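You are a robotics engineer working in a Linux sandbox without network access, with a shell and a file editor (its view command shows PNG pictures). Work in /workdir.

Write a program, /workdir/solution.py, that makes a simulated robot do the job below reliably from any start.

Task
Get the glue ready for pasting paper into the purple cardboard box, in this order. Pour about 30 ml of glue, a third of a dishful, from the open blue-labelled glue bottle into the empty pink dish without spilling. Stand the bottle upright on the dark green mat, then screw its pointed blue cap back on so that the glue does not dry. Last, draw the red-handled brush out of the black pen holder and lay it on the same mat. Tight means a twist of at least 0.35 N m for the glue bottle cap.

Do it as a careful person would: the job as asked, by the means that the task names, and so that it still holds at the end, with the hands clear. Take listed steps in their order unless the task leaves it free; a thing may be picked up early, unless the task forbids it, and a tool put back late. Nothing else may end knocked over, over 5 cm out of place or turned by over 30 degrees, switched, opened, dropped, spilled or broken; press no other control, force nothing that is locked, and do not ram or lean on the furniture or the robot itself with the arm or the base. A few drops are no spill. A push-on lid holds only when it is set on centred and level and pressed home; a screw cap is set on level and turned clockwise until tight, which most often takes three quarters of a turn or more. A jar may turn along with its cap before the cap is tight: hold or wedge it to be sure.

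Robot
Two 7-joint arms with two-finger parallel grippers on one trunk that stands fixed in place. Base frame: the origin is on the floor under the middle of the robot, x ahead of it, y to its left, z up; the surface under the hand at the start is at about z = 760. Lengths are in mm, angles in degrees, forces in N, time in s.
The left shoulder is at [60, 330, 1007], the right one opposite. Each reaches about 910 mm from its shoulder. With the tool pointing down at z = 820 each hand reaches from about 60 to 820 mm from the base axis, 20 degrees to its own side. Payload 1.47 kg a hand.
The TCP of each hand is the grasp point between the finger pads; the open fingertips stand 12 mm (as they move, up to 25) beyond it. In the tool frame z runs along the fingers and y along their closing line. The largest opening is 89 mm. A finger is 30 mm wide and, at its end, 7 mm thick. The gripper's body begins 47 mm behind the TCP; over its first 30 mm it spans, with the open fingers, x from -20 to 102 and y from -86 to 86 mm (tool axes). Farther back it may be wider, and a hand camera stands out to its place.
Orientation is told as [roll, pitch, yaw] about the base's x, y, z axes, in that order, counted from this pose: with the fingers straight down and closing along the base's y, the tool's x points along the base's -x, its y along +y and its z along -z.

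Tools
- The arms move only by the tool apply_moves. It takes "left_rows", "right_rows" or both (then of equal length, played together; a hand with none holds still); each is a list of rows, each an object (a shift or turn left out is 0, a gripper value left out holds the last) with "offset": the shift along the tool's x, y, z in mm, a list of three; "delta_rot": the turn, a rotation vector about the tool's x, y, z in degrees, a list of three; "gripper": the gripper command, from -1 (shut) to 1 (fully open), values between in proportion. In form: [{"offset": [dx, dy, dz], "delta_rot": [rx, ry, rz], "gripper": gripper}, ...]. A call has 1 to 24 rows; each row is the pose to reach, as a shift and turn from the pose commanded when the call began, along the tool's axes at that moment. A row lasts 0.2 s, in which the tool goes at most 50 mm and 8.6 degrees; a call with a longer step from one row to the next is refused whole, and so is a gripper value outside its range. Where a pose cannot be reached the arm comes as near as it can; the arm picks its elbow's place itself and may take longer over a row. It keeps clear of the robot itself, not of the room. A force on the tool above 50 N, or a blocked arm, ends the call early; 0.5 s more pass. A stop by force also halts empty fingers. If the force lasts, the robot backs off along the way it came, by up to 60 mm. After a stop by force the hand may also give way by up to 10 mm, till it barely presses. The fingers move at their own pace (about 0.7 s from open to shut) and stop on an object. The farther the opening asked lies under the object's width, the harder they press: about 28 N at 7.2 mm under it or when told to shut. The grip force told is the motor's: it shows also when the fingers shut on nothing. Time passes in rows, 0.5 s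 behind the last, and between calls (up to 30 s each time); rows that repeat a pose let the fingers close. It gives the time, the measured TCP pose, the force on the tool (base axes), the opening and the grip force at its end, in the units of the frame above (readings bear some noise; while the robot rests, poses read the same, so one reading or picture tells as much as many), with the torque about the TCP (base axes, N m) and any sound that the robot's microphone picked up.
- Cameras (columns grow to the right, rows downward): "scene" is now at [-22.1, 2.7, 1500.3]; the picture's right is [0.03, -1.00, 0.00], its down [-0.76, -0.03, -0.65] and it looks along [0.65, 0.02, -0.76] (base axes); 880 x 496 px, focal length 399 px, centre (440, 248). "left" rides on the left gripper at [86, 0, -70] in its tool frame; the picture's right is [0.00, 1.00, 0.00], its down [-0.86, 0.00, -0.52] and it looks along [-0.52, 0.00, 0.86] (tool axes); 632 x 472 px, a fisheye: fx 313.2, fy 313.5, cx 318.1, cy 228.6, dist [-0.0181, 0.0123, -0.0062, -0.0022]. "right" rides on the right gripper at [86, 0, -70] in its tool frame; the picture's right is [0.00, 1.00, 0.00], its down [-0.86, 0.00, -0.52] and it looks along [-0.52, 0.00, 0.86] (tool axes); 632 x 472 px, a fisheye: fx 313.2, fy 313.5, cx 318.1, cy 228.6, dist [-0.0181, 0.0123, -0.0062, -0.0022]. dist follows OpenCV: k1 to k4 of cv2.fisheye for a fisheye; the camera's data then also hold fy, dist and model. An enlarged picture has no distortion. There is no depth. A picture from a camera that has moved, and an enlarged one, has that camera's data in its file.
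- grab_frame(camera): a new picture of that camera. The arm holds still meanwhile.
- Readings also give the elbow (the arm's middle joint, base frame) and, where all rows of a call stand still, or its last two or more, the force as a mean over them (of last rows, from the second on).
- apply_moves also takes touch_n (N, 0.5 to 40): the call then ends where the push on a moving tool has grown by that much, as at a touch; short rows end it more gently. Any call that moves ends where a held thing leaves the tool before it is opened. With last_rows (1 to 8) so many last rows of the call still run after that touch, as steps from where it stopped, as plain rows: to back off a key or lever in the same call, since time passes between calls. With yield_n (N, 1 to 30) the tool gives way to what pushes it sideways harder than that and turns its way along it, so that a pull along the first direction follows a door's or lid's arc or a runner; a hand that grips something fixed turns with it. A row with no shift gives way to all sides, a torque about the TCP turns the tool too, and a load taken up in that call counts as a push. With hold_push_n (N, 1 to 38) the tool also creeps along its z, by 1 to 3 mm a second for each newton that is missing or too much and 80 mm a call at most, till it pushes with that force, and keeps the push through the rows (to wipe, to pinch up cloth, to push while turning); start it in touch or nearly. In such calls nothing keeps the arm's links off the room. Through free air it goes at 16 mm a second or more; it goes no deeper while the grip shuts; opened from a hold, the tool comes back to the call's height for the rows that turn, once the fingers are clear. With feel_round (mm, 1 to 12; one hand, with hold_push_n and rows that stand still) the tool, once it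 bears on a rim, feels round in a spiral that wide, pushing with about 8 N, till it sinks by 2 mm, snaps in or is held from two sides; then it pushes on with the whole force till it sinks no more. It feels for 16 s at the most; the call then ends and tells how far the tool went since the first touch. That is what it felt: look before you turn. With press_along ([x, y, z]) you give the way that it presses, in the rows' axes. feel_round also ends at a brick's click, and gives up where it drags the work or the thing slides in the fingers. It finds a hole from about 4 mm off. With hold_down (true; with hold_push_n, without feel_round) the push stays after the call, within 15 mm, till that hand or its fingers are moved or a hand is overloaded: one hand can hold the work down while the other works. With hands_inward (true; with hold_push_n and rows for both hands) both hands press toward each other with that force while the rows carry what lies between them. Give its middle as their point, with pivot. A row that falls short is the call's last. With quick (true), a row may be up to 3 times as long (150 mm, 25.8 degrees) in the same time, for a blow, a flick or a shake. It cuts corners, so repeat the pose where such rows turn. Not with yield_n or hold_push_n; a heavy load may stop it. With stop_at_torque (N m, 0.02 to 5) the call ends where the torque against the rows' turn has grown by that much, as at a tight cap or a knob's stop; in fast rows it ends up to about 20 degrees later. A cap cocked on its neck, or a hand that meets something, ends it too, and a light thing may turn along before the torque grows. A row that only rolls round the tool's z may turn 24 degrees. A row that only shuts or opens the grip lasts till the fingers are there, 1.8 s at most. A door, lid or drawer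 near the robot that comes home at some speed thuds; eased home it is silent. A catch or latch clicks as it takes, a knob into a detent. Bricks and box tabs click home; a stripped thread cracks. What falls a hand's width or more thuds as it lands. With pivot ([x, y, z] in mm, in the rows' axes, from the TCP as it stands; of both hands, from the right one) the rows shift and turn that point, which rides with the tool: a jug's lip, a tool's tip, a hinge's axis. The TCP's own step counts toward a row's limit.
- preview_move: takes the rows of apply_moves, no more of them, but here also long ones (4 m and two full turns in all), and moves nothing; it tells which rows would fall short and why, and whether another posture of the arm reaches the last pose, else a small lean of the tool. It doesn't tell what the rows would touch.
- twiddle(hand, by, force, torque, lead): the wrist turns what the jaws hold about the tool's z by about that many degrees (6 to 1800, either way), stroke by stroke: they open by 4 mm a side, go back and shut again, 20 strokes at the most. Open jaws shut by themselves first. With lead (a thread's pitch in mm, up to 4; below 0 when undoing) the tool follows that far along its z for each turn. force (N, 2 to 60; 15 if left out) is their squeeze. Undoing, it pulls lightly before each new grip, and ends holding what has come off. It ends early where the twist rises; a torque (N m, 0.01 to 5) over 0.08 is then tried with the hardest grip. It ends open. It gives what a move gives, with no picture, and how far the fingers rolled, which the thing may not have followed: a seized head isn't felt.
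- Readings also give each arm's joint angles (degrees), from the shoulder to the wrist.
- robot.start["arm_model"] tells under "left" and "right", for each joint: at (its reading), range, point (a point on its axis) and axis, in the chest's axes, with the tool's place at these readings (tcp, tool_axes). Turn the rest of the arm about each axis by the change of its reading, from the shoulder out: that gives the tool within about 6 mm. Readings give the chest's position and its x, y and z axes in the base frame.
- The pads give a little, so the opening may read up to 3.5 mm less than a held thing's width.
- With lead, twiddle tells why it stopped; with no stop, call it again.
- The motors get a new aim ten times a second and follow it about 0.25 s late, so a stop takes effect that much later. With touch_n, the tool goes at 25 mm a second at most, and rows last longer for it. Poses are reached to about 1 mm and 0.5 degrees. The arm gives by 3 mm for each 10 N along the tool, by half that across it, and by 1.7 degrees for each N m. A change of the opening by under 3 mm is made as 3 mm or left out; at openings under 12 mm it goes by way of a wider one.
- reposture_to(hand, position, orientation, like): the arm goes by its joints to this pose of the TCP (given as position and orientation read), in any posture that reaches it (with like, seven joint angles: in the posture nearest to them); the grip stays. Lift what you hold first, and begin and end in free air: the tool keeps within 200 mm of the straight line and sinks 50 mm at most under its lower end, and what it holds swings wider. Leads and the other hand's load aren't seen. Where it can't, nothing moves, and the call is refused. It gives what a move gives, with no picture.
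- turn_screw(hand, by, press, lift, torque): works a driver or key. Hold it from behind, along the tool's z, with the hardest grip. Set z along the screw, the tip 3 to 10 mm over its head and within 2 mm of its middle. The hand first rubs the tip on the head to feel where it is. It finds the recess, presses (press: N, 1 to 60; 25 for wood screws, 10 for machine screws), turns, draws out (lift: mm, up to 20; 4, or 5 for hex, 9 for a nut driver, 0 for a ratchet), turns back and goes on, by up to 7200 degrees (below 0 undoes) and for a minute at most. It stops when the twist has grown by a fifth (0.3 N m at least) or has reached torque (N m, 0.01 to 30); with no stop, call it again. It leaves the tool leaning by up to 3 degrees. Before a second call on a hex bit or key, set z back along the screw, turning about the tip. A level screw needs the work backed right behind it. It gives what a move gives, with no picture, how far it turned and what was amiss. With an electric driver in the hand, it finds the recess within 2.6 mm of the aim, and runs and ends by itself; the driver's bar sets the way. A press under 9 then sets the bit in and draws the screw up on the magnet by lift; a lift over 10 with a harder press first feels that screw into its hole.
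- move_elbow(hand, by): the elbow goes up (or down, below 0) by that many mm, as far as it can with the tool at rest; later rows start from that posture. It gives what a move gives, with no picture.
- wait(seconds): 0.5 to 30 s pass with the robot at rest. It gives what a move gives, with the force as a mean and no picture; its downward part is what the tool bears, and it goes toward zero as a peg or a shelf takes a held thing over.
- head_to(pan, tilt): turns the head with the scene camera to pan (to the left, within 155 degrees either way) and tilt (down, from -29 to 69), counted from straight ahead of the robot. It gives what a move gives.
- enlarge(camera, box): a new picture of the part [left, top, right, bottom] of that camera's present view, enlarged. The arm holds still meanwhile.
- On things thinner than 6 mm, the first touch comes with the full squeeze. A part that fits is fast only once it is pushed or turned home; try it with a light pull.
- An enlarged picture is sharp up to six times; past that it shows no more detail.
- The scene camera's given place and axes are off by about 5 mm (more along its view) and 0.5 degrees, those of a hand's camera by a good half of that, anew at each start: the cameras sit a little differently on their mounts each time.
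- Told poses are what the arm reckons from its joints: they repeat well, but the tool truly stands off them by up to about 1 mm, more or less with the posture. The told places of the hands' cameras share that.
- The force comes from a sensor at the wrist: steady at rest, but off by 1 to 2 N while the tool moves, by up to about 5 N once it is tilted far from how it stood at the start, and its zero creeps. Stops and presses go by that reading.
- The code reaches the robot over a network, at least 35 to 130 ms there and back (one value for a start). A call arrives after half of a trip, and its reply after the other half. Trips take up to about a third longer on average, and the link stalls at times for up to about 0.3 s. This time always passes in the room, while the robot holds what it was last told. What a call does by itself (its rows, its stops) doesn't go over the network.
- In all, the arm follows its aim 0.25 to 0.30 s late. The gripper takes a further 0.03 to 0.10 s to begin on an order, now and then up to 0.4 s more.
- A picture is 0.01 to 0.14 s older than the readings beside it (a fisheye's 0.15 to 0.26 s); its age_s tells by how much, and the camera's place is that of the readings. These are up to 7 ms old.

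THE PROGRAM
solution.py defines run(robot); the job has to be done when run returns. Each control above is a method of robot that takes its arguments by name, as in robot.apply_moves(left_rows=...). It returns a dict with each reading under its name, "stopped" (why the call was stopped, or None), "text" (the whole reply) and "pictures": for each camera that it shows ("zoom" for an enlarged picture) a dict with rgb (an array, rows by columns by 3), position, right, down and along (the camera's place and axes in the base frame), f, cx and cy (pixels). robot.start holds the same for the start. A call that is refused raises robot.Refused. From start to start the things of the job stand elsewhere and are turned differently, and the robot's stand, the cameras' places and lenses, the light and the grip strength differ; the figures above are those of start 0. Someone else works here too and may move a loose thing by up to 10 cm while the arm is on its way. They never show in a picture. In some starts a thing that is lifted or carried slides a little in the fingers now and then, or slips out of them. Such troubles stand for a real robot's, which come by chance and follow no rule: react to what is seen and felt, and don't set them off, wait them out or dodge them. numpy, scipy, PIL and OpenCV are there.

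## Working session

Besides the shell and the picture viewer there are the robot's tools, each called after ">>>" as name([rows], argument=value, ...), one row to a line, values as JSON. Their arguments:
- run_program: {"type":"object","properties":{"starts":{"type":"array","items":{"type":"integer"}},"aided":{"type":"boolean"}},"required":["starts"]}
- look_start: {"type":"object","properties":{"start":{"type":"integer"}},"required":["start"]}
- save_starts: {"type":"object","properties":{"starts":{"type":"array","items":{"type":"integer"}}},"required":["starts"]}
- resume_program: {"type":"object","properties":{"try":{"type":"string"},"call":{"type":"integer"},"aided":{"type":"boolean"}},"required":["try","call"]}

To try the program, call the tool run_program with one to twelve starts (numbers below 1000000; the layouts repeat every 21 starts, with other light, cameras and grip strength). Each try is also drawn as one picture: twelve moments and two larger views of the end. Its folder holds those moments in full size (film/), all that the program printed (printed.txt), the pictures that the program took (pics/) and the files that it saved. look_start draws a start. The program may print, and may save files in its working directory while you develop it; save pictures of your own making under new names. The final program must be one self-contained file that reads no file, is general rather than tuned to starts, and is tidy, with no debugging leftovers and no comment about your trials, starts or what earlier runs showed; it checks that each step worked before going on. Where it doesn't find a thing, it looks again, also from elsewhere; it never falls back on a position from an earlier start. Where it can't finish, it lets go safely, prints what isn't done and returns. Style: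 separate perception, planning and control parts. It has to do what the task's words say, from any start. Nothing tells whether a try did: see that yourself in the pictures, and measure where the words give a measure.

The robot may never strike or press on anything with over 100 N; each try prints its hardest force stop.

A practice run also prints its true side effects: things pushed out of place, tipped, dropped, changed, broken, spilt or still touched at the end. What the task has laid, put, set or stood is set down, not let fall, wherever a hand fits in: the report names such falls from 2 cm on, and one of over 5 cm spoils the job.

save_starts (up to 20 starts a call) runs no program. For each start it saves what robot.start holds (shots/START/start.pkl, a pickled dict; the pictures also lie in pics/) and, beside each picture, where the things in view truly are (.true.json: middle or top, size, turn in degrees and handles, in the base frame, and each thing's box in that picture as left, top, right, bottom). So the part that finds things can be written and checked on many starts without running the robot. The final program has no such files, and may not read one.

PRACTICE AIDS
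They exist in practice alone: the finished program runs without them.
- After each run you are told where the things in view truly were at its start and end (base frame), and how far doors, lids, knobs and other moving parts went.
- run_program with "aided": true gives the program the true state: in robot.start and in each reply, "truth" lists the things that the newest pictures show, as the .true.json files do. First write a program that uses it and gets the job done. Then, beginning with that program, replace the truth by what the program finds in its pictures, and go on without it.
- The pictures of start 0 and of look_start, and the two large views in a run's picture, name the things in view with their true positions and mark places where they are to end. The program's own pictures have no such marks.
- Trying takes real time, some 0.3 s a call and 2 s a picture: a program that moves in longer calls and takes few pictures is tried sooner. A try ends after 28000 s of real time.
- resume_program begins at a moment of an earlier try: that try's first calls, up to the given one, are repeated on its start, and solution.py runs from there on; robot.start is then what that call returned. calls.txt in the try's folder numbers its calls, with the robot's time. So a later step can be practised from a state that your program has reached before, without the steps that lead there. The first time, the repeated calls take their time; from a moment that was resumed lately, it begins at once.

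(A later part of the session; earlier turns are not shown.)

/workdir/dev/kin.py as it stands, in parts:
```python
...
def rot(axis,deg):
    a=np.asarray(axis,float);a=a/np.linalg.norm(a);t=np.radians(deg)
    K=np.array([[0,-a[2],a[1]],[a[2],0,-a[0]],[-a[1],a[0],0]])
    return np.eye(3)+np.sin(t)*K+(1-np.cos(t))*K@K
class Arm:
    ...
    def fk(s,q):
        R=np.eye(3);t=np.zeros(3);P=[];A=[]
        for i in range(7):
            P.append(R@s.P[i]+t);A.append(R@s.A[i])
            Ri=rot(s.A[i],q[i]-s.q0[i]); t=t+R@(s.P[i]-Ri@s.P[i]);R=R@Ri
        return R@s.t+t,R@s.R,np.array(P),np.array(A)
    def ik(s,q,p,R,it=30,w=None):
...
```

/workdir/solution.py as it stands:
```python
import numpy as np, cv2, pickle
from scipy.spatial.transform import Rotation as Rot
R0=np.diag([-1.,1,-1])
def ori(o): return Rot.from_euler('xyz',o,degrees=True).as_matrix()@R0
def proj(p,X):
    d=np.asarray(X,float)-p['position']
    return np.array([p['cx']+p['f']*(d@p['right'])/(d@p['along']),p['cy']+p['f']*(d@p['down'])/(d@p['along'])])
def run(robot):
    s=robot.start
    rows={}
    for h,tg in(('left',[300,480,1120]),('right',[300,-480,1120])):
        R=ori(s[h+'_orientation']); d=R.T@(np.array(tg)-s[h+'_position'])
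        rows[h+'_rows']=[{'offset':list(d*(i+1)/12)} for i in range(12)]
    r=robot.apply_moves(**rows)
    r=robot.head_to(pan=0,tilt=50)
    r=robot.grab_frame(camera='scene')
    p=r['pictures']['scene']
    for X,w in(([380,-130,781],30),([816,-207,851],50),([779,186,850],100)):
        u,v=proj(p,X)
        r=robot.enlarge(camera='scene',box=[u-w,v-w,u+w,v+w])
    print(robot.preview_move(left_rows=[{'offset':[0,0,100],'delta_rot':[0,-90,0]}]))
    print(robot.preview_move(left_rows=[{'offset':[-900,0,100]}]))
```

```bash
cd /workdir; cat > dev/iks.py <<'E'
import sys; sys.path.insert(0,'dev')
from kin import *
np.set_printoptions(precision=0,suppress=True,linewidth=200)
st=pickle.load(open('shots/0/start.pkl','rb'))
def side(psi,phi):
    z=np.array([np.cos(np.radians(phi)),0,-np.sin(np.radians(phi))]);x=np.array([np.sin(np.radians(phi)),0,np.cos(np.radians(phi))])
    return rot([0,0,1],psi)@np.c_[x,np.cross(z,x),z]
def sols(a,p,R,n=60):
    rng=np.random.default_rng(0);out=[]
    for _ in range(n):
        q=rng.uniform(a.lim[:,0],a.lim[:,1]);q[1]=-rng.uniform(10,100);q[0]=rng.uniform(30,175);q[2]=rng.uniform(-90,90);q[3]=rng.uniform(60,160)
        q,e=a.ik(q,np.array(p,float),R,60)
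        if e<1e-3:
            t,Rt,P,A=a.fk(q)
            if P[3][2]>950 and q[1]<0 and abs(q[2])<120: out.append((q,P))
    out.sort(key=lambda s:(s[0][5]>0,s[0][2]))
    return out
if __name__=='__main__':
  a=Arm(st,'right')
  for p,psi in(((530,39,830),30),((700,60,820),20),((287,-83,830),40),((311,-204,830),70)):
    print(p,psi)
    S=sols(a,p,side(psi,20),120)
    for q,P in S[::max(1,len(S)//9)]: print('  ',q,'elbow',P[3],'j6',P[5])
E
python3 dev/iks.py
```

```text
(530, 39, 830) 30
   [ 169.  -83. -111.  127.   10.  -80.  -71.] elbow [ 357. -336. 1025.] j6 [286. -19. 891.]
   [ 165.  -97. -102.  126.    7.  -82.  -87.] elbow [ 353. -354.  960.] j6 [290. -12. 911.]
   [ 156.  -49. -118.  132. -166.   54.  131.] elbow [ 297. -383. 1179.] j6 [ 373. -119.  961.]
   [ 151.  -58. -113.  132. -167.   56.  122.] elbow [ 310. -412. 1145.] j6 [ 373. -126.  952.]
   [ 146.  -71. -109.  133. -169.   59.  109.] elbow [ 321. -449. 1087.] j6 [ 372. -135.  938.]
   [ 143.  -80. -107.  133. -171.   61.  101.] elbow [ 322. -466. 1045.] j6 [ 371. -139.  928.]
   [ 142.  -83. -106.  133. -172.   61.   98.] elbow [ 321. -472. 1030.] j6 [ 370. -140.  925.]
   [ 140.  -90. -105.  134. -173.   62.   91.] elbow [ 316. -482.  992.] j6 [ 368. -142.  916.]
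   [ 138.  -97. -104.  134. -175.   63.   85.] elbow [ 308. -487.  958.] j6 [ 365. -144.  909.]
   [-60. -85. 106. 126. 174.  35. -89.] elbow [ -43.  -51. 1016.] j6 [291. -11. 914.]
(700, 60, 820) 20
   [ 165.  -72. -118.   96. -161.   48.  111.] elbow [ 349. -357. 1073.] j6 [515. -83. 930.]
   [ 165.  -73. -117.   96. -161.   48.  110.] elbow [ 349. -359. 1069.] j6 [515. -83. 929.]
   [ 163.  -77. -114.   96. -162.   50.  106.] elbow [ 351. -369. 1053.] j6 [514. -86. 924.]
   [ 161.  -81. -110.   96. -164.   51.  101.] elbow [ 352. -379. 1033.] j6 [512. -88. 918.]
   [ 160.  -84. -109.   97. -165.   52.   99.] elbow [ 352. -383. 1022.] j6 [512. -88. 915.]
   [ 160.  -85. -108.   97. -165.   52.   98.] elbow [ 352. -384. 1018.] j6 [511. -89. 914.]
   [ 160.  -85. -108.   97. -165.   52.   98.] elbow [ 352. -385. 1016.] j6 [511. -89. 914.]
   [ 159.  -89. -105.   97. -167.   53.   94.] elbow [ 351. -390. 1001.] j6 [510. -90. 910.]
   [ 157.  -94. -102.   97. -169.   54.   89.] elbow [ 349. -396.  975.] j6 [508. -91. 903.]
   [ -98.  -79.  116.   83.  175.   15. -106.] elbow [ 148.  -48. 1042.] j6 [464.  52. 924.]
(287, -83, 830) 40
   [   4.  -74.  117.  172. -161.   27.  -94.] elbow [-231. -301. 1065.] j6 [  62. -173.  920.]
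(311, -204, 830) 70
   [  76.  -75. -117.  150.  175.  -22.   70.] elbow [  38. -622. 1060.] j6 [ 296. -455.  890.]
   [  69.  -93. -101.  156.  129.  -30.  125.] elbow [   2. -621.  980.] j6 [ 296. -429.  955.]
   [  49.  -69. -120.  179.  -28.   20.  -99.] elbow [ -90. -574. 1089.] j6 [ 163. -392.  926.]
   [  50.  -67. -118.  179.  -22.   20. -103.] elbow [ -85. -574. 1098.] j6 [ 164. -391.  930.]
   [  52.  -62. -108.  180.    2.   19. -118.] elbow [ -67. -571. 1128.] j6 [ 173. -388.  948.]
   [  52.  -61. -105.  180.    9.   19. -122.] elbow [ -61. -569. 1137.] j6 [ 176. -387.  953.]
   [  54.  -58. -100.  179.   25.   20. -132.] elbow [ -48. -564. 1156.] j6 [ 185. -386.  962.]
   [  55.  -53.  -95.  178.   40.   23. -141.] elbow [ -33. -554. 1179.] j6 [ 194. -387.  970.]
   [  57.  -39.  -87.  175.   63.   34. -156.] elbow [   4. -512. 1236.] j6 [ 211. -389.  980.]
   [  55.  -22.  -80.  173.   76.   50. -164.] elbow [  44. -441. 1283.] j6 [ 221. -391.  983.]
```

```bash
cd /workdir; sed -i 's/q\[1\]=-rng.uniform(10,100);q\[0\]=rng.uniform(30,175)/q[1]=rng.uniform(-40,70);q[0]=rng.uniform(-30,100)/; s/if P\[3\]\[2\]>950 and q\[1\]<0 and abs(q\[2\])<120/if P[3][2]>1050 and abs(q[2])<100/' dev/iks.py; python3 dev/iks.py
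```

```text
(530, 39, 830) 30
   [ 98.  75. -64. 134.  -0. -59.  68.] elbow [  69.  -37. 1060.] j6 [ 356. -143.  887.]
   [ 66.  48. -24. 133.  12. -63.  18.] elbow [ 182. -112. 1170.] j6 [ 319. -109.  846.]
   [ 44.  45.   1. 131.  15. -66.  -2.] elbow [ 235. -162. 1179.] j6 [305. -88. 843.]
   [ 31.  46.  15. 131.  16. -68. -12.] elbow [ 263. -190. 1175.] j6 [299. -76. 845.]
   [ 17.  51.  32. 130.  16. -71. -26.] elbow [ 297. -230. 1158.] j6 [292. -60. 850.]
   [  88.   35.  -46.  127. -169.   38. -160.] elbow [ 103. -134. 1227.] j6 [337. -42. 981.]
   [  67.   27.  -26.  128. -166.   41. -175.] elbow [ 148. -179. 1248.] j6 [348. -58. 986.]
   [  34.   24.    7.  129. -165.   44.  170.] elbow [ 194. -232. 1254.] j6 [358. -76. 985.]
   [   5.   29.   36.  130. -164.   48.  156.] elbow [ 236. -285. 1243.] j6 [365. -92. 979.]
   [ -23.   48.   62.  132. -165.   54.  132.] elbow [ 295. -379. 1183.] j6 [ 372. -118.  962.]
(700, 60, 820) 20
   [ 68.  72. -48.  98.   8. -37.  45.] elbow [ 203.  -76. 1066.] j6 [483. -76. 854.]
   [ 48.  61. -14.  94.  23. -42.   2.] elbow [ 258. -130. 1104.] j6 [458. -30. 833.]
   [ 28.  62.  17.  91.  27. -49. -28.] elbow [ 303. -185. 1098.] j6 [448.   6. 841.]
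   [ 18.  67.  33.  89.  26. -53. -42.] elbow [ 323. -213. 1082.] j6 [447.  22. 851.]
   [  76.   70.  -56.   83. -175.   15. -128.] elbow [ 169.  -63. 1081.] j6 [477.  42. 948.]
   [  55.   52.  -27.   87. -158.   22. -175.] elbow [ 228. -131. 1151.] j6 [504.  -4. 976.]
   [  47.   49.  -17.   88. -155.   24.  175.] elbow [ 244. -154. 1161.] j6 [509. -17. 976.]
   [  26.   47.    8.   90. -153.   31.  155.] elbow [ 281. -212. 1168.] j6 [515. -41. 969.]
   [   5.   53.   35.   93. -155.   39.  136.] elbow [ 318. -279. 1147.] j6 [518. -63. 955.]
   [  -2.   58.   44.   94. -156.   41.  128.] elbow [ 329. -304. 1131.] j6 [518. -70. 949.]
(287, -83, 830) 40
   [118.  72. -40. 177.  27. -92.  67.] elbow [ -48.  -58. 1062.] j6 [ 147. -292.  887.]
   [  12.  -19.   57.  180. -157.   53. -169.] elbow [ -17. -301. 1293.] j6 [ 120. -205.  984.]
(311, -204, 830) 70
   [  7.  50. -31. 162. -87. -95. -26.] elbow [ 314. -327. 1162.] j6 [ 193. -433.  850.]
   [  7.  50. -31. 162. -87. -95. -26.] elbow [ 314. -327. 1162.] j6 [ 193. -433.  850.]
   [ -9.  44. -20. 162. -91. -83. -26.] elbow [ 292. -387. 1184.] j6 [ 193. -433.  850.]
   [ -80.   51.   32.  159. -118.  -37.   -9.] elbow [ 130. -577. 1158.] j6 [ 212. -442.  844.]
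   [  54.  -57.  -98.  179.   29.   21. -134.] elbow [ -45. -562. 1161.] j6 [ 187. -386.  964.]
   [  56.  -50.  -92.  177.   47.   25. -146.] elbow [ -24. -547. 1193.] j6 [ 199. -387.  974.]
   [  53.  -18.  -77.  173.   78.   54. -165.] elbow [  52. -425. 1289.] j6 [ 222. -392.  983.]
   [  22.   -6.  -43.  173.   83.   67. -167.] elbow [  80. -361. 1302.] j6 [ 224. -392.  984.]
   [ -16.   -4.   -5.  172.   85.   70. -167.] elbow [  87. -342. 1303.] j6 [ 225. -392.  984.]
   [ -42.   -5.   21.  172.   86.   72. -167.] elbow [  91. -332. 1303.] j6 [ 225. -392.  984.]
```

```bash
cd /workdir
cat > dev/base.py <<'E'
import numpy as np, cv2, pickle, time
from scipy.spatial.transform import Rotation as Rot
np.set_printoptions(precision=1,suppress=True,linewidth=200)
R0=np.diag([-1.,1,-1]); Z=np.array([0,0,1.])
def ori(o): return Rot.from_euler('xyz',o,degrees=True).as_matrix()@R0
def rpy(R): return [float(v) for v in Rot.from_matrix(R@R0).as_euler('xyz',degrees=True)]
def rot(axis,deg):
    a=np.asarray(axis,float);return Rot.from_rotvec(a/np.linalg.norm(a)*np.radians(deg)).as_matrix()
def side(psi,phi):
    z=np.array([np.cos(np.radians(phi)),0,-np.sin(np.radians(phi))]);x=np.array([np.sin(np.radians(phi)),0,np.cos(np.radians(phi))])
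    return rot([0,0,1],psi)@np.c_[x,np.cross(z,x),z]
def proj(p,X):
    d=np.asarray(X,float)-p['position'];x,y,z=d@p['right'],d@p['down'],d@p['along']
    if p.get('model')=='fisheye':
        r=np.hypot(x,y);t=np.arctan2(r,z);k=p['dist'];td=t*(1+k[0]*t**2+k[1]*t**4+k[2]*t**6+k[3]*t**8)
        return np.array([p['cx']+p['f']*td*x/r,p['cy']+p['fy']*td*y/r])
    return np.array([p['cx']+p['f']*x/z,p['cy']+p['f']*y/z])
class B:
    def __init__(s,robot):
        s.r=robot;s.last=robot.start;s.log=[];s.cmd={h:s.pose(h) for h in('left','right')};s.cam={}
        s.cam.update(robot.start['pictures']);s.truth={};s.tr(robot.start)
    def tr(s,r):
        for t in r.get('truth') or []: s.truth[t['name']]=t
    def pose(s,h): return np.array(s.last[h+'_position']),ori(s.last[h+'_orientation'])
    def call(s,n,**k):
        r=getattr(s.r,n)(**k)
        if 'left_position' in r: s.last=r
        s.tr(r)
        s.log.append((n,k,{a:b for a,b in r.items() if a!='pictures'}));pickle.dump(s.log,open('log.pkl','wb'))
        return r
    def show(s,h,tag=''):
        r=s.last;print(len(s.log),tag,'t',r['clock'],h,r[h+'_position'],r[h+'_orientation'],'F',r[h+'_ft_force'],'T',r[h+'_wrist_torque'],'open',r[h+'_opening'],r[h+'_finger_force'],'q',r[h+'_joint angles'],'stop',r['stopped'],[ (k,v) for k,v in r.items() if 'sound' in k or 'hear' in k])
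    def path(s,h,poses,mm=40,deg=7,grip=None,**k):
        p,R=s.cmd[h];way=[]
        for p1,R1 in poses:
            p1=np.array(p1,float);w=Rot.from_matrix(R1@R.T).as_rotvec()
            n=max(1,int(np.ceil(max(np.linalg.norm(p1-p)/mm,np.degrees(np.linalg.norm(w))/deg))))
            way+=[(p+(p1-p)*i/n,Rot.from_rotvec(w*i/n).as_matrix()@R) for i in range(1,n+1)];p,R=p1,R1
        for i in range(0,len(way),24):
            p,R=s.cmd[h];rows=[{'offset':(R.T@(a-p)).tolist(),'delta_rot':Rot.from_matrix(R.T@b).as_rotvec(degrees=True).tolist()} for a,b in way[i:i+24]]
            if grip is not None: rows[0]['gripper']=grip
            r=s.call('apply_moves',**{h+'_rows':rows},**k)
            s.cmd[h]=way[i:i+24][-1]
            if r['stopped'] or np.linalg.norm(s.pose(h)[0]-s.cmd[h][0])>6:
                print('STOP',r['text']);s.cmd[h]=s.pose(h);return r
        return r
    def grip(s,h,g): return s.call('apply_moves',**{h+'_rows':[{'gripper':g}]})
    def repost(s,h,p,R,like=None):
        r=s.call('reposture_to',hand=h,position=[float(v) for v in p],orientation=rpy(R),**({'like':[float(v) for v in like]} if like is not None else {}));s.cmd[h]=(np.array(p,float),R);return r
    def grab(s,c):
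        s.cam[c]=s.call('grab_frame',camera=c)['pictures'][c];return s.cam[c]
    def zoom(s,c,X,w):
        u,v=proj(s.cam[c],X);return s.call('enlarge',camera=c,box=[float(u-w),float(v-w),float(u+w),float(v+w)])['pictures']['zoom']
E
cat > dev/e1.py <<'E'
def run(robot):
    b=B(robot)
    bot=np.array(b.truth['glue bottle']['centre']);dish=np.array(b.truth['mixing dish']['centre'])
    b.path('left',[([300,480,1120],R0)]);b.show('left')
    b.call('head_to',pan=0,tilt=55)
    R=side(30,25);g=np.array([bot[0],bot[1],760+68])-3*R[:,2];fw=np.array([np.cos(np.radians(30)),np.sin(np.radians(30)),0])
    r=b.repost('right',g-90*fw+120*Z,R,[44,30,1,131,15,-66,-2]);print(r['text']);b.show('right')
    b.path('right',[(g-90*fw,R)]);b.show('right');b.grab('right');b.grab('scene')
    b.path('right',[(g,R)],mm=15);b.show('right')
    r=b.call('wait',seconds=2);print(r['text'])
    b.grip('right',-1);b.show('right');b.grab('right')
    b.path('right',[(g+80*Z,R)],mm=15);b.show('right')
    for i in range(3):
        r=b.call('wait',seconds=2);b.show('right')
    print(r['text'])
    b.grab('right')
    # pour: bottle frame relative to tool
    lip_t=R.T@(np.array([bot[0],bot[1],908])-g)
    psi=60;d=np.array([np.cos(np.radians(psi+45)),np.sin(np.radians(psi+45)),0]);ax=np.cross(Z,d)
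    def pp(t,h):
        Rb=rot(ax,t);Rt=Rb@side(psi,25);m=np.array([dish[0],dish[1],h])-12*d-Rb@d*11
        return m-Rt@lip_t,Rt
    b.path('right',[pp(30,960)],mm=25,deg=4);b.show('right')
    b.path('right',[pp(55,860)],mm=25,deg=4);b.show('right');b.grab('scene');b.grab('right')
    for t in (62,66,70,73,76,79,82,85,88):
        b.path('right',[pp(t,835)],mm=15,deg=2);r=b.call('wait',seconds=3);b.show('right',t)
        b.zoom('scene',dish,42);b.grab('right')
    b.path('right',[pp(55,860)],mm=25,deg=4);b.call('wait',seconds=3);b.show('right');b.zoom('scene',dish,42)
    b.path('right',[pp(30,960),(g+80*Z,R)],mm=25,deg=4)
    for i in range(3):
        r=b.call('wait',seconds=2);b.show('right')
    b.zoom('scene',dish,42)
    g2=np.array([680,60,g[2]+5])
    b.path('right',[(g2+30*Z,R)],mm=25);b.show('right')
    r=b.path('right',[(g2-5*Z,R)],mm=5,touch_n=3);b.show('right')
    b.grab('scene');b.grab('right')
E
cat dev/base.py dev/e1.py > solution.py
```

```text
(no output)
```

>>> run_program(starts=[0], aided=true)

```text
start 0: the program ran to its end; ended at 97 s after 67 calls; force stops 0; side effects: glue bottle is still touched; picture: runs/005_start0/film.png
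truly, at the start (base frame, mm): glue bottle middle [530.0, 39.0, 834.0], turned -81.0 degrees; mixing dish middle [304.0, 167.0, 777.0], turned -107.0 degrees; craft mat middle [779.0, 186.0, 764.0], turned -90.0 degrees; glue brush middle [816.0, -207.0, 851.0], turned 0.0 degrees; alcohol bottle cap middle [510.0, -290.0, 863.0], turned -100.0 degrees; glue bottle cap middle [380.0, -130.0, 781.0], turned -90.0 degrees; bow middle [489.0, -112.0, 765.0], turned -95.0 degrees; alcohol bottle middle [510.0, -290.0, 814.0], turned -100.0 degrees; stirring stick middle [490.0, 260.0, 761.0], turned -93.0 degrees; lime paint cap middle [604.0, -177.0, 806.0], turned 140.0 degrees; white paint cap middle [632.0, -179.0, 824.0], turned 130.0 degrees; pen middle [559.0, -214.0, 763.0], turned 164.0 degrees; burnisher middle [555.0, 253.0, 764.0], turned -86.0 degrees; paint bottle middle [604.0, -177.0, 784.0], turned 140.0 degrees; paint bottle middle [632.0, -179.0, 793.0], turned 130.0 degrees; foam strip middle [614.0, 237.0, 761.0], turned 84.0 degrees
truly, at the end (base frame, mm): glue bottle middle [682.0, 62.0, 839.0], turned -77.0 degrees; mixing dish middle [304.0, 167.0, 777.0], turned -107.0 degrees; craft mat middle [779.0, 186.0, 764.0], turned -90.0 degrees; glue brush middle [816.0, -207.0, 851.0], turned 0.0 degrees; straightedge middle [696.0, -39.0, 761.0], turned 174.0 degrees; rolled paper middle [672.0, -110.0, 781.0], its own corners [[756.0, -68.0, 793.0], [755.0, -123.0, 790.0], [595.0, -163.0, 787.0], [601.0, -124.0, 801.0]], 26% lying open; cardboard offcut middle [649.0, -109.0, 761.0], turned -90.0 degrees; desk pad middle [807.0, 187.0, 768.0], turned -90.0 degrees; foam strip middle [614.0, 237.0, 761.0], turned 84.0 degrees; glitter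 lid middle [871.0, -80.0, 829.0], turned -90.0 degrees; trinket box middle [871.0, -75.0, 797.0], turned -90.0 degrees; burnisher middle [555.0, 253.0, 764.0], turned -86.0 degrees; white paint cap middle [632.0, -179.0, 824.0], turned 130.0 degrees; paint bottle middle [632.0, -179.0, 793.0], turned 130.0 degrees; lime paint cap middle [604.0, -177.0, 806.0], turned 140.0 degrees; paint bottle middle [604.0, -177.0, 784.0], turned 140.0 degrees
 841.5] [46.3, -12.6, -92.5] F [-1.0, -1.5, -2.2] T [0.15, -0.16, 0.2] open 50.2 25.4 q [69.7, 44.9, 17.0, 97.6, 113.9, -69.7, -147.3] stop None []
53 88 t 74.2 right [325.5, 79.0, 845.4] [47.1, -15.3, -92.7] F [-0.7, -1.9, -2.2] T [0.18, -0.12, 0.24] open 50.2 25.5 q [70.0, 46.4, 17.1, 95.2, 114.4, -72.5, -150.0] stop None []
57  t 80.3 right [324.0, 85.8, 825.8] [37.1, 15.9, -92.9] F [-0.4, -1.7, -2.4] T [0.23, -0.11, 0.15] open 50.2 25.8 q [70.4, 27.7, 12.6, 124.0, 98.6, -41.4, -110.4] stop None []
60  t 87.2 right [527.6, 38.5, 909.4] [0.7, 65.1, -149.3] F [-0.2, -2.4, -2.6] T [0.2, -0.12, 0.27] open 50.2 25.7 q [36.9, 25.7, 10.2, 137.3, 21.7, -50.0, -11.8] stop None []
61  t 89.8 right [527.6, 38.5, 909.4] [0.7, 65.1, -149.3] F [-0.3, -2.5, -2.6] T [0.21, -0.12, 0.27] open 50.2 26.0 q [36.9, 25.7, 10.2, 137.3, 21.7, -50.0, -11.8] stop None []
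62  t 92.4 right [527.7, 38.5, 909.4] [0.7, 65.1, -149.3] F [-0.3, -2.5, -2.7] T [0.22, -0.13, 0.27] open 50.2 25.4 q [36.9, 25.7, 10.2, 137.3, 21.7, -50.0, -11.8] stop None []
64  t 94.5 right [680.4, 61.3, 864.6] [0.6, 65.1, -149.4] F [-0.2, -2.5, -2.7] T [0.23, -0.13, 0.28] open 50.2 25.7 q [29.4, 47.5, 6.8, 104.9, 9.4, -38.0, -10.6] stop None []
STOP clock: 96.7
left_position: [300.7, 479.5, 1120.1]
left_orientation: [0.0, 0.0, 0.0]
left_ft_force: [0.0, 0.2, 0.3]
left_wrist_torque: [-0.03, 0.01, 0.0]
left_opening: 88.8
left_finger_force: 0.1
left_joint angles: [52.1, -63.3, -37.7, 119.7, -36.5, 113.0, -163.2]
left_elbow: [-64.0, 541.9, 1176.0]
right_position: [680.6, 61.4, 834.7]
right_orientation: [0.6, 65.1, -149.4]
right_ft_force: [-0.1, -2.4, -0.7]
right_wrist_torque: [0.18, -0.06, 0.27]
right_opening: 50.2
right_finger_force: 25.4
right_joint angles: [29.3, 52.1, 6.9, 102.8, 8.5, -40.5, -10.2]
right_elbow: [287.0, -196.0, 1146.1]
right joints allow a turn about the tool's z of: [300.0, -310.0]
chest position: [-0.1, 0.1, 1007.0]
chest axes: [[1.0, 0.0, 0.0], [0.0, 1.0, 0.0], [0.0, 0.0, 1.0]]
head pan, tilt: [0.0, 55.1]
stopped in row 7 (right hand): the force on the tool changed by as much as was asked; the commanded pose now lies on the row's line, as far along as the tool got
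65  t 96.7 right [680.6, 61.4, 834.7] [0.6, 65.1, -149.4] F [-0.1, -2.4, -0.7] T [0.18, -0.06, 0.27] open 50.2 25.4 q [29.3, 52.1, 6.9, 102.8, 8.5, -40.5, -10.2] stop stopped in row 7 (right hand): the force on the tool changed by as much as was asked; the commanded pose now lies on the row's line, as far along as the tool got []
```

```bash
cd /workdir; grep -E '^[0-9]+ ' runs/005_start0/printed.txt | cut -c1-210 | head -22; ls runs/005_start0/ runs/005_start0/pics | grep -v json | tr '\n' ' '; python3 -c "
import cv2,numpy as np,glob
f=sorted(glob.glob('runs/005_start0/pics/*zoom.png'))
im=[cv2.resize(cv2.imread(x)[:,150:730],None,fx=.6,fy=.6,interpolation=cv2.INTER_AREA) for x in f]
while len(im)%4: im.append(im[0]*0)
cv2.imwrite('view/a.png',np.vstack([np.hstack(im[i:i+4]) for i in range(0,len(im),4)]))"
```

```text
1  t 3.2 left [300.6, 479.5, 1120.1] [0.0, 0.0, 0.0] F [0.0, 0.1, 0.1] T [-0.02, 0.01, 0.0] open 88.8 0.0 q [52.1, -63.3, -37.7, 119.7, -36.5, 113.0, -163.2] stop None []
3  t 7.8 right [449.1, -7.4, 949.3] [0.3, 65.1, -149.9] F [0.0, -2.3, -0.8] T [0.21, -0.09, 0.28] open 88.8 0.1 q [37.2, 7.6, 15.0, 155.9, 27.6, -50.7, -10.5] stop None []
4  t 9.1 right [449.4, -7.6, 829.0] [0.5, 65.1, -149.7] F [-0.2, -2.5, -1.4] T [0.25, -0.15, 0.29] open 88.8 0.0 q [37.1, 37.1, 12.2, 149.3, 19.4, -72.8, -5.7] stop None []
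7  t 11.1 right [528.0, 37.6, 829.1] [0.6, 65.1, -149.6] F [-0.4, -2.5, -0.9] T [0.22, -0.13, 0.27] open 88.8 0.1 q [36.2, 41.0, 9.8, 132.7, 17.7, -60.4, -9.3] stop None []
9  t 15.6 right [527.8, 37.5, 829.5] [0.5, 65.1, -149.7] F [-0.5, -2.6, -0.9] T [0.22, -0.14, 0.25] open 50.8 27.7 q [36.2, 41.0, 9.8, 132.8, 17.7, -60.4, -9.2] stop None []
11  t 17.5 right [527.5, 37.6, 908.8] [0.5, 65.0, -149.7] F [-0.6, -3.2, -2.6] T [0.26, -0.17, 0.32] open 50.8 27.5 q [36.6, 25.7, 10.6, 137.4, 22.1, -50.1, -12.0] stop None []
12  t 20.1 right [527.7, 37.6, 908.7] [0.5, 65.1, -149.7] F [-0.4, -3.1, -2.9] T [0.27, -0.17, 0.34] open 50.8 27.1 q [36.6, 25.8, 10.6, 137.3, 22.0, -50.2, -12.0] stop None []
13  t 22.7 right [527.7, 37.6, 908.7] [0.5, 65.1, -149.7] F [-0.6, -3.2, -2.7] T [0.27, -0.17, 0.33] open 50.8 27.4 q [36.6, 25.8, 10.6, 137.3, 22.0, -50.2, -12.0] stop None []
14  t 25.2 right [527.7, 37.6, 908.7] [0.5, 65.1, -149.7] F [-0.3, -3.0, -2.8] T [0.26, -0.16, 0.34] open 50.8 26.9 q [36.6, 25.8, 10.6, 137.3, 22.0, -50.2, -12.0] stop None []
16  t 28.1 right [317.8, 106.3, 898.4] [27.1, 39.6, -98.0] F [0.4, -1.7, -2.9] T [0.29, -0.07, 0.17] open 50.2 25.4 q [65.3, 8.7, 13.4, 143.3, 65.1, -29.4, -66.4] stop None []
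17  t 30.2 right [323.9, 85.4, 825.7] [36.8, 16.0, -93.1] F [0.0, -1.6, -2.6] T [0.23, -0.09, 0.16] open 50.2 25.5 q [70.2, 27.6, 12.7, 124.1, 98.7, -41.2, -110.4] stop None []
21 62 t 35.3 right [324.1, 84.5, 814.7] [39.6, 9.0, -92.7] F [-1.2, 0.2, 8.1] T [-0.13, -0.19, 0.15] open 50.2 25.6 q [70.2, 33.7, 13.9, 117.0, 104.1, -47.8, -119.9] stop None []
25 66 t 40.1 right [325.5, 78.8, 812.1] [40.3, 5.7, -92.5] F [-0.9, -0.2, 2.6] T [-0.01, -0.11, 0.1] open 50.2 25.1 q [69.8, 35.3, 14.4, 115.1, 106.0, -50.1, -124.0] stop None []
29 70 t 45.2 right [326.2, 75.9, 814.8] [41.4, 2.0, -92.3] F [-0.5, -1.7, -2.1] T [0.21, -0.09, 0.18] open 50.2 25.7 q [69.4, 37.1, 15.1, 112.1, 108.3, -53.6, -129.1] stop None []
33 73 t 50.0 right [325.4, 78.8, 824.4] [42.4, -1.3, -92.2] F [-0.2, -1.9, -2.4] T [0.24, -0.1, 0.2] open 50.2 25.5 q [69.1, 38.6, 16.1, 108.2, 110.8, -57.6, -134.6] stop None []
37 76 t 54.8 right [325.7, 79.0, 828.4] [43.5, -4.0, -92.1] F [-0.3, -1.6, -2.5] T [0.18, -0.11, 0.17] open 50.2 25.2 q [69.2, 40.1, 16.4, 105.6, 111.8, -60.7, -137.9] stop None []
41 79 t 59.9 right [326.1, 78.4, 832.5] [44.3, -7.1, -92.2] F [-0.5, -1.5, -2.3] T [0.17, -0.12, 0.17] open 50.2 25.9 q [69.2, 41.8, 16.7, 102.8, 112.9, -63.8, -141.5] stop None []
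45 82 t 64.6 right [325.8, 78.3, 837.0] [45.1, -9.9, -92.3] F [-0.6, -1.6, -2.1] T [0.17, -0.09, 0.19] open 50.2 25.3 q [69.3, 43.3, 17.0, 100.1, 113.7, -66.8, -144.8] stop None []
49 85 t 69.4 right [326.3, 78.9, 841.5] [46.3, -12.6, -92.5] F [-1.0, -1.5, -2.2] T [0.15, -0.16, 0.2] open 50.2 25.4 q [69.7, 44.9, 17.0, 97.6, 113.9, -69.7, -147.3] stop None []
53 88 t 74.2 right [325.5, 79.0, 845.4] [47.1, -15.3, -92.7] F [-0.7, -1.9, -2.2] T [0.18, -0.12, 0.24] open 50.2 25.5 q [70.0, 46.4, 17.1, 95.2, 114.4, -72.5, -150.0] stop None []
57  t 80.3 right [324.0, 85.8, 825.8] [37.1, 15.9, -92.9] F [-0.4, -1.7, -2.4] T [0.23, -0.11, 0.15] open 50.2 25.8 q [70.4, 27.7, 12.6, 124.0, 98.6, -41.4, -110.4] stop None []
60  t 87.2 right [527.6, 38.5, 909.4] [0.7, 65.1, -149.3] F [-0.2, -2.4, -2.6] T [0.2, -0.12, 0.27] open 50.2 25.7 q [36.9, 25.7, 10.2, 137.3, 21.7, -50.0, -11.8] stop None []
runs/005_start0/: calls.txt film film.png log.pkl pics printed.txt solution.py  runs/005_start0/pics: 000_left.png 000_right.png 000_scene.png 006_right.png 007_scene.png 012_right.png 018_right.png 022_scene.png 023_right.png 027_zoom.png 028_right.png 031_zoom.png 032_right.png 036_zoom.png 037_right.png 041_zoom.png 042_right.png 046_zoom.png 047_right.png 051_zoom.png 052_right.png 055_zoom.png 056_right.png 060_zoom.png 061_right.png 065_zoom.png 066_right.png 070_zoom.png 077_zoom.png 080_scene.png 081_right.png 
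```

View /workdir/view/a.png

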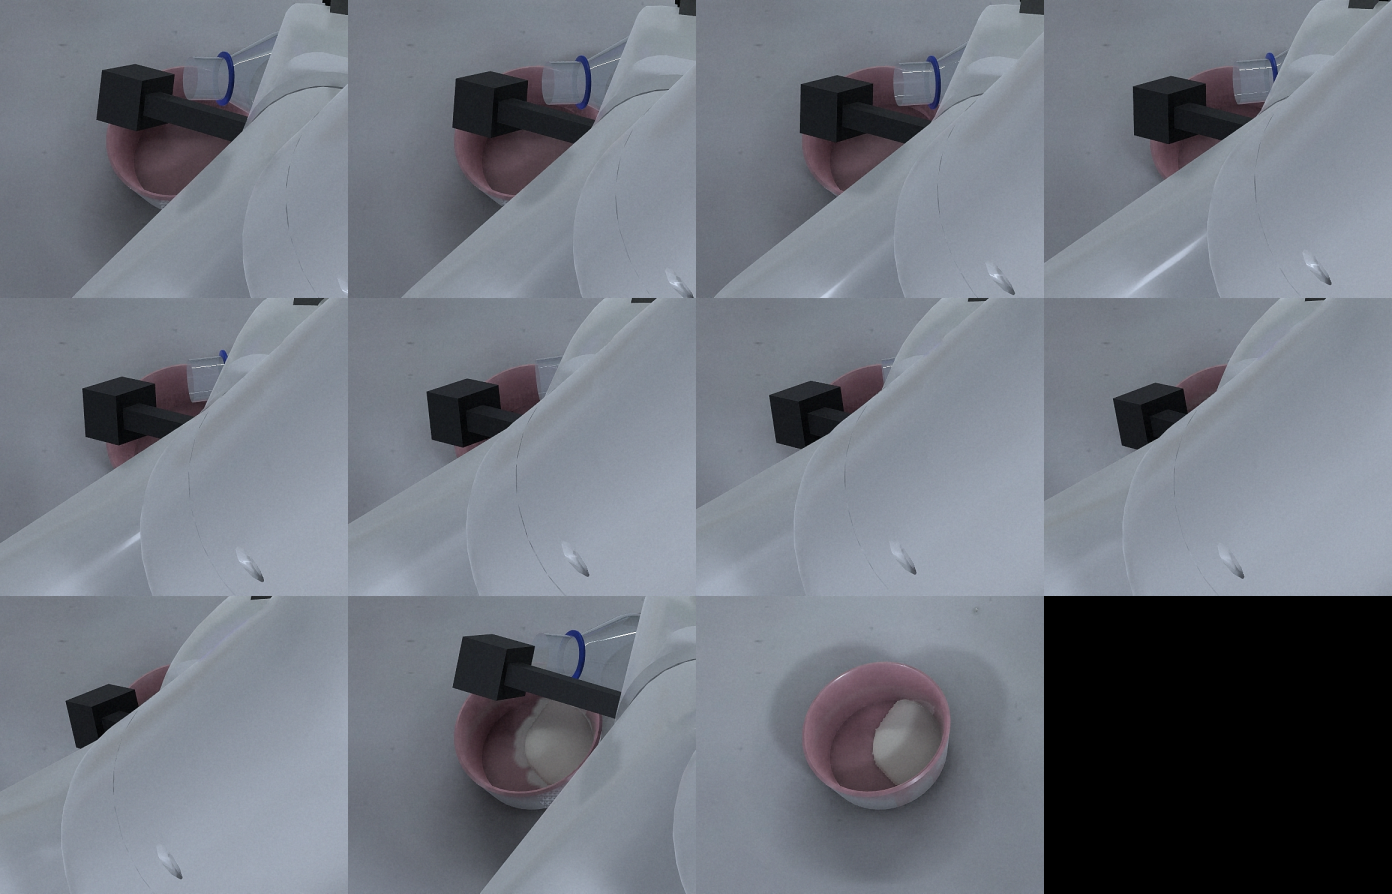

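View /workdir/runs/005_start0/film.png

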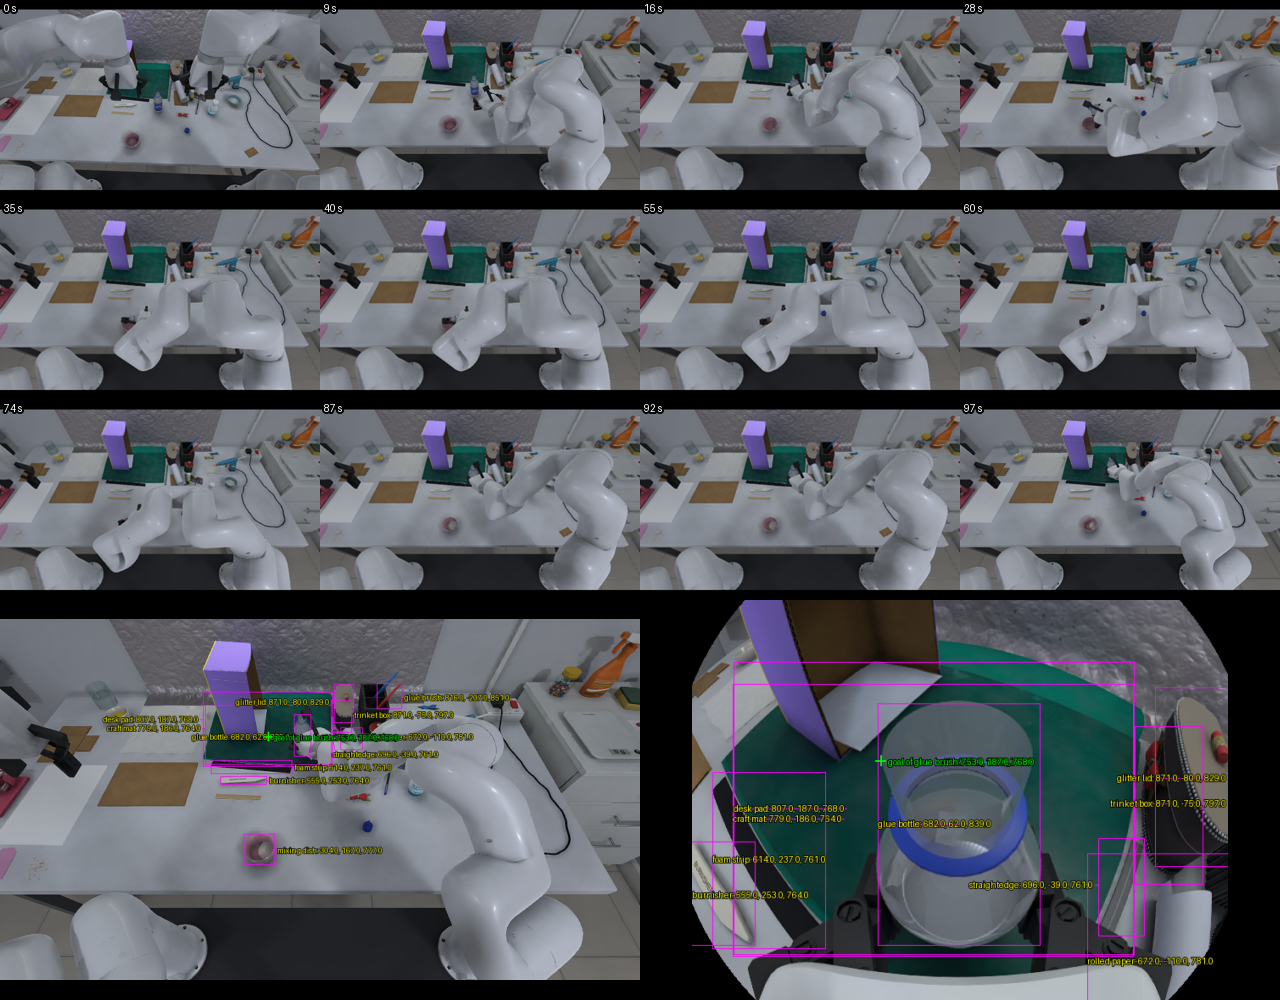

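```bash
cd /workdir; cat > dev/mont.py <<'E'
import cv2,numpy as np,glob,sys,os
# mont.py cols scale crop(x0,y0,x1,y1|-) files...
cols=int(sys.argv[1]);sc=float(sys.argv[2]);cr=sys.argv[3];im=[]
for x in sys.argv[4:]:
    a=cv2.imread(x)
    if cr!='-':
        x0,y0,x1,y1=map(int,cr.split(','));a=a[y0:y1,x0:x1]
    a=cv2.resize(a,None,fx=sc,fy=sc,interpolation=cv2.INTER_AREA if sc<1 else cv2.INTER_CUBIC)
    cv2.putText(a,(x.split('/')[1][:14]+' ' if len({y.split('/')[1] for y in sys.argv[4:]})>1 and x.startswith('runs') else '')+os.path.basename(x)[:-4],(3,14),0,.45,(0,255,255),1);im.append(a)
H=max(a.shape[0] for a in im);W=max(a.shape[1] for a in im)
im=[cv2.copyMakeBorder(a,0,H-a.shape[0],0,W-a.shape[1],0) for a in im]
while len(im)%cols: im.append(im[0]*0)
cv2.imwrite('view/a.png',np.vstack([np.hstack(im[i:i+cols]) for i in range(0,len(im),cols)]))
E
P=runs/005_start0/pics; python3 dev/mont.py 3 0.75 - $P/006_right.png $P/018_right.png $P/037_right.png $P/047_right.png $P/052_right.png $P/056_right.png $P/061_right.png $P/066_right.png $P/081_right.png
```

```text
(no output)
```

View /workdir/view/a.png

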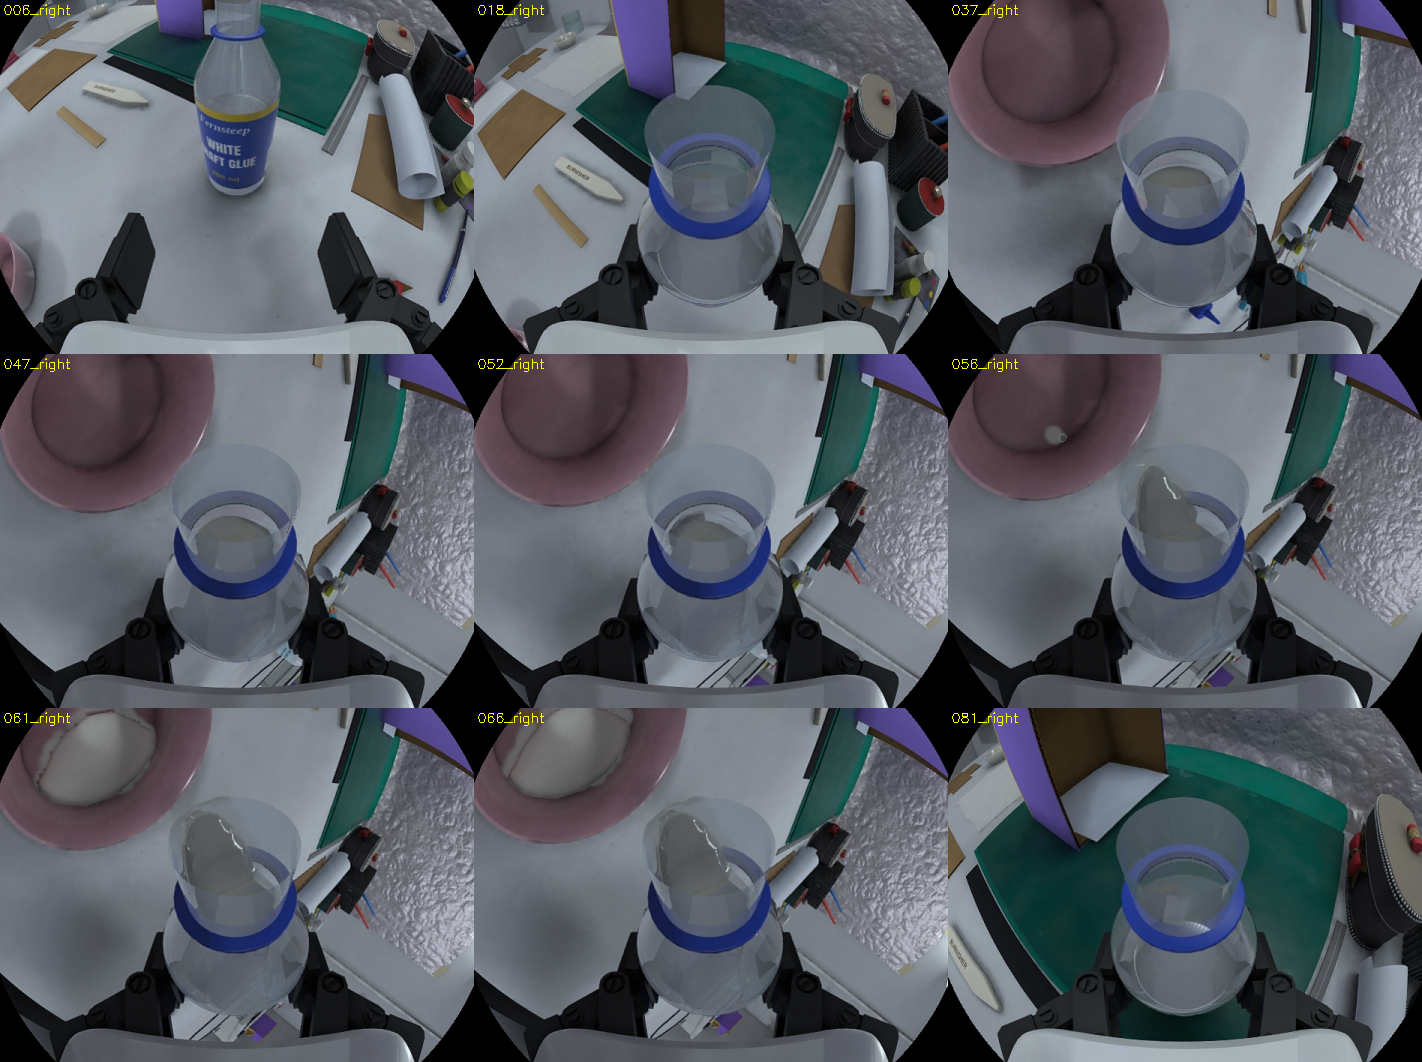

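View /workdir/runs/005_start0/pics/077_zoom.png

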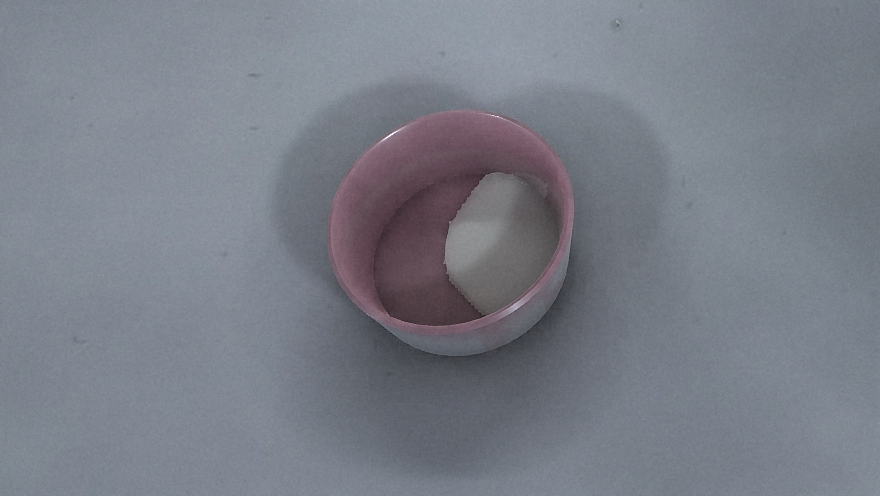

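```bash
cd /workdir
cat > dev/e2.py <<'E'
def weigh(b,n=6,s=5):
    F=[b.call('wait',seconds=s)['right_ft_force'][2] for i in range(n)];print('weigh',b.last['clock'],F,round(float(np.mean(F)),3))
def run(robot):
    b=B(robot)
    bot=np.array(b.truth['glue bottle']['centre']);dish=np.array(b.truth['mixing dish']['centre'])
    b.path('left',[([300,480,1120],R0)]);b.show('left')
    b.call('head_to',pan=0,tilt=55)
    R=side(30,25);g=np.array([bot[0],bot[1],760+68])-3*R[:,2];fw=np.array([np.cos(np.radians(30)),np.sin(np.radians(30)),0])
    b.repost('right',g-90*fw+120*Z,R,[44,30,1,131,15,-66,-2])
    def views():
        b.path('right',[(g-90*fw+60*Z,R)]);b.grab('right');b.zoom('right',bot+10*Z,110)
        b.path('right',[(g-90*fw,R)]);b.grab('right');b.zoom('right',bot+10*Z,130)
        b.path('right',[(g,R)],mm=15)
    views()
    weigh(b,20,0.5);weigh(b)
    b.grip('right',-1)
    b.path('right',[(g+20*Z,R)],mm=15);weigh(b)
    b.path('right',[(g+80*Z,R)],mm=15)
    # left camera over dish
    RL=rot(Z,-60)@R0;cam=dish+np.array([-45,85,190]);b.path('left',[(cam-RL@np.array([86,0,-70])+40*Z,RL)]);b.show('left');b.grab('left');b.zoom('left',dish,70)
    lip_t=R.T@(np.array([bot[0],bot[1],908])-g)
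    psi=50;d=np.array([np.cos(np.radians(psi-45)),np.sin(np.radians(psi-45)),0]);ax=np.cross(Z,d)
    def pp(t,h):
        Rb=rot(ax,t);Rt=Rb@side(psi,25);m=np.array([dish[0],dish[1],h])-Rb@d*11
        return m-Rt@lip_t,Rt
    pL=b.cmd['left'];b.path('left',[([300,480,1120],R0)])
    b.path('right',[pp(30,960),pp(60,880),pp(78,840)],mm=25,deg=4);b.show('right');b.grab('scene');b.grab('right');b.zoom('scene',dish,42)
    for t,n in ((80,2),(81,2),(82,4),(83,4),(84,4),(85,4),(86,6)):
        b.path('right',[pp(t,840)],mm=15,deg=2);b.show('right',t)
        for i in range(n):
            b.call('wait',seconds=2);b.grab('right');b.zoom('scene',dish,42)
    b.path('right',[pp(75,840)],mm=25,deg=4);b.call('wait',seconds=3);b.grab('right');b.zoom('scene',dish,42)
    b.path('right',[pp(60,880),pp(30,960),(g+80*Z,R),(g+20*Z,R)],mm=25,deg=4)
    b.zoom('scene',dish,42);weigh(b);b.zoom('scene',dish,42)
    b.path('right',[(g-0.5*Z,R)],mm=5);b.grip('right',1);weigh(b)
    b.path('right',[(g-90*fw,R)]);views()
    b.path('left',[pL]);b.grab('left');b.zoom('left',dish,70)
    b.path('left',[(pL[0]+[-60,120,-60],pL[1])]);b.grab('left');b.zoom('left',dish,70)
E
cat dev/base.py dev/e2.py > solution.py
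```

```text
(no output)
```

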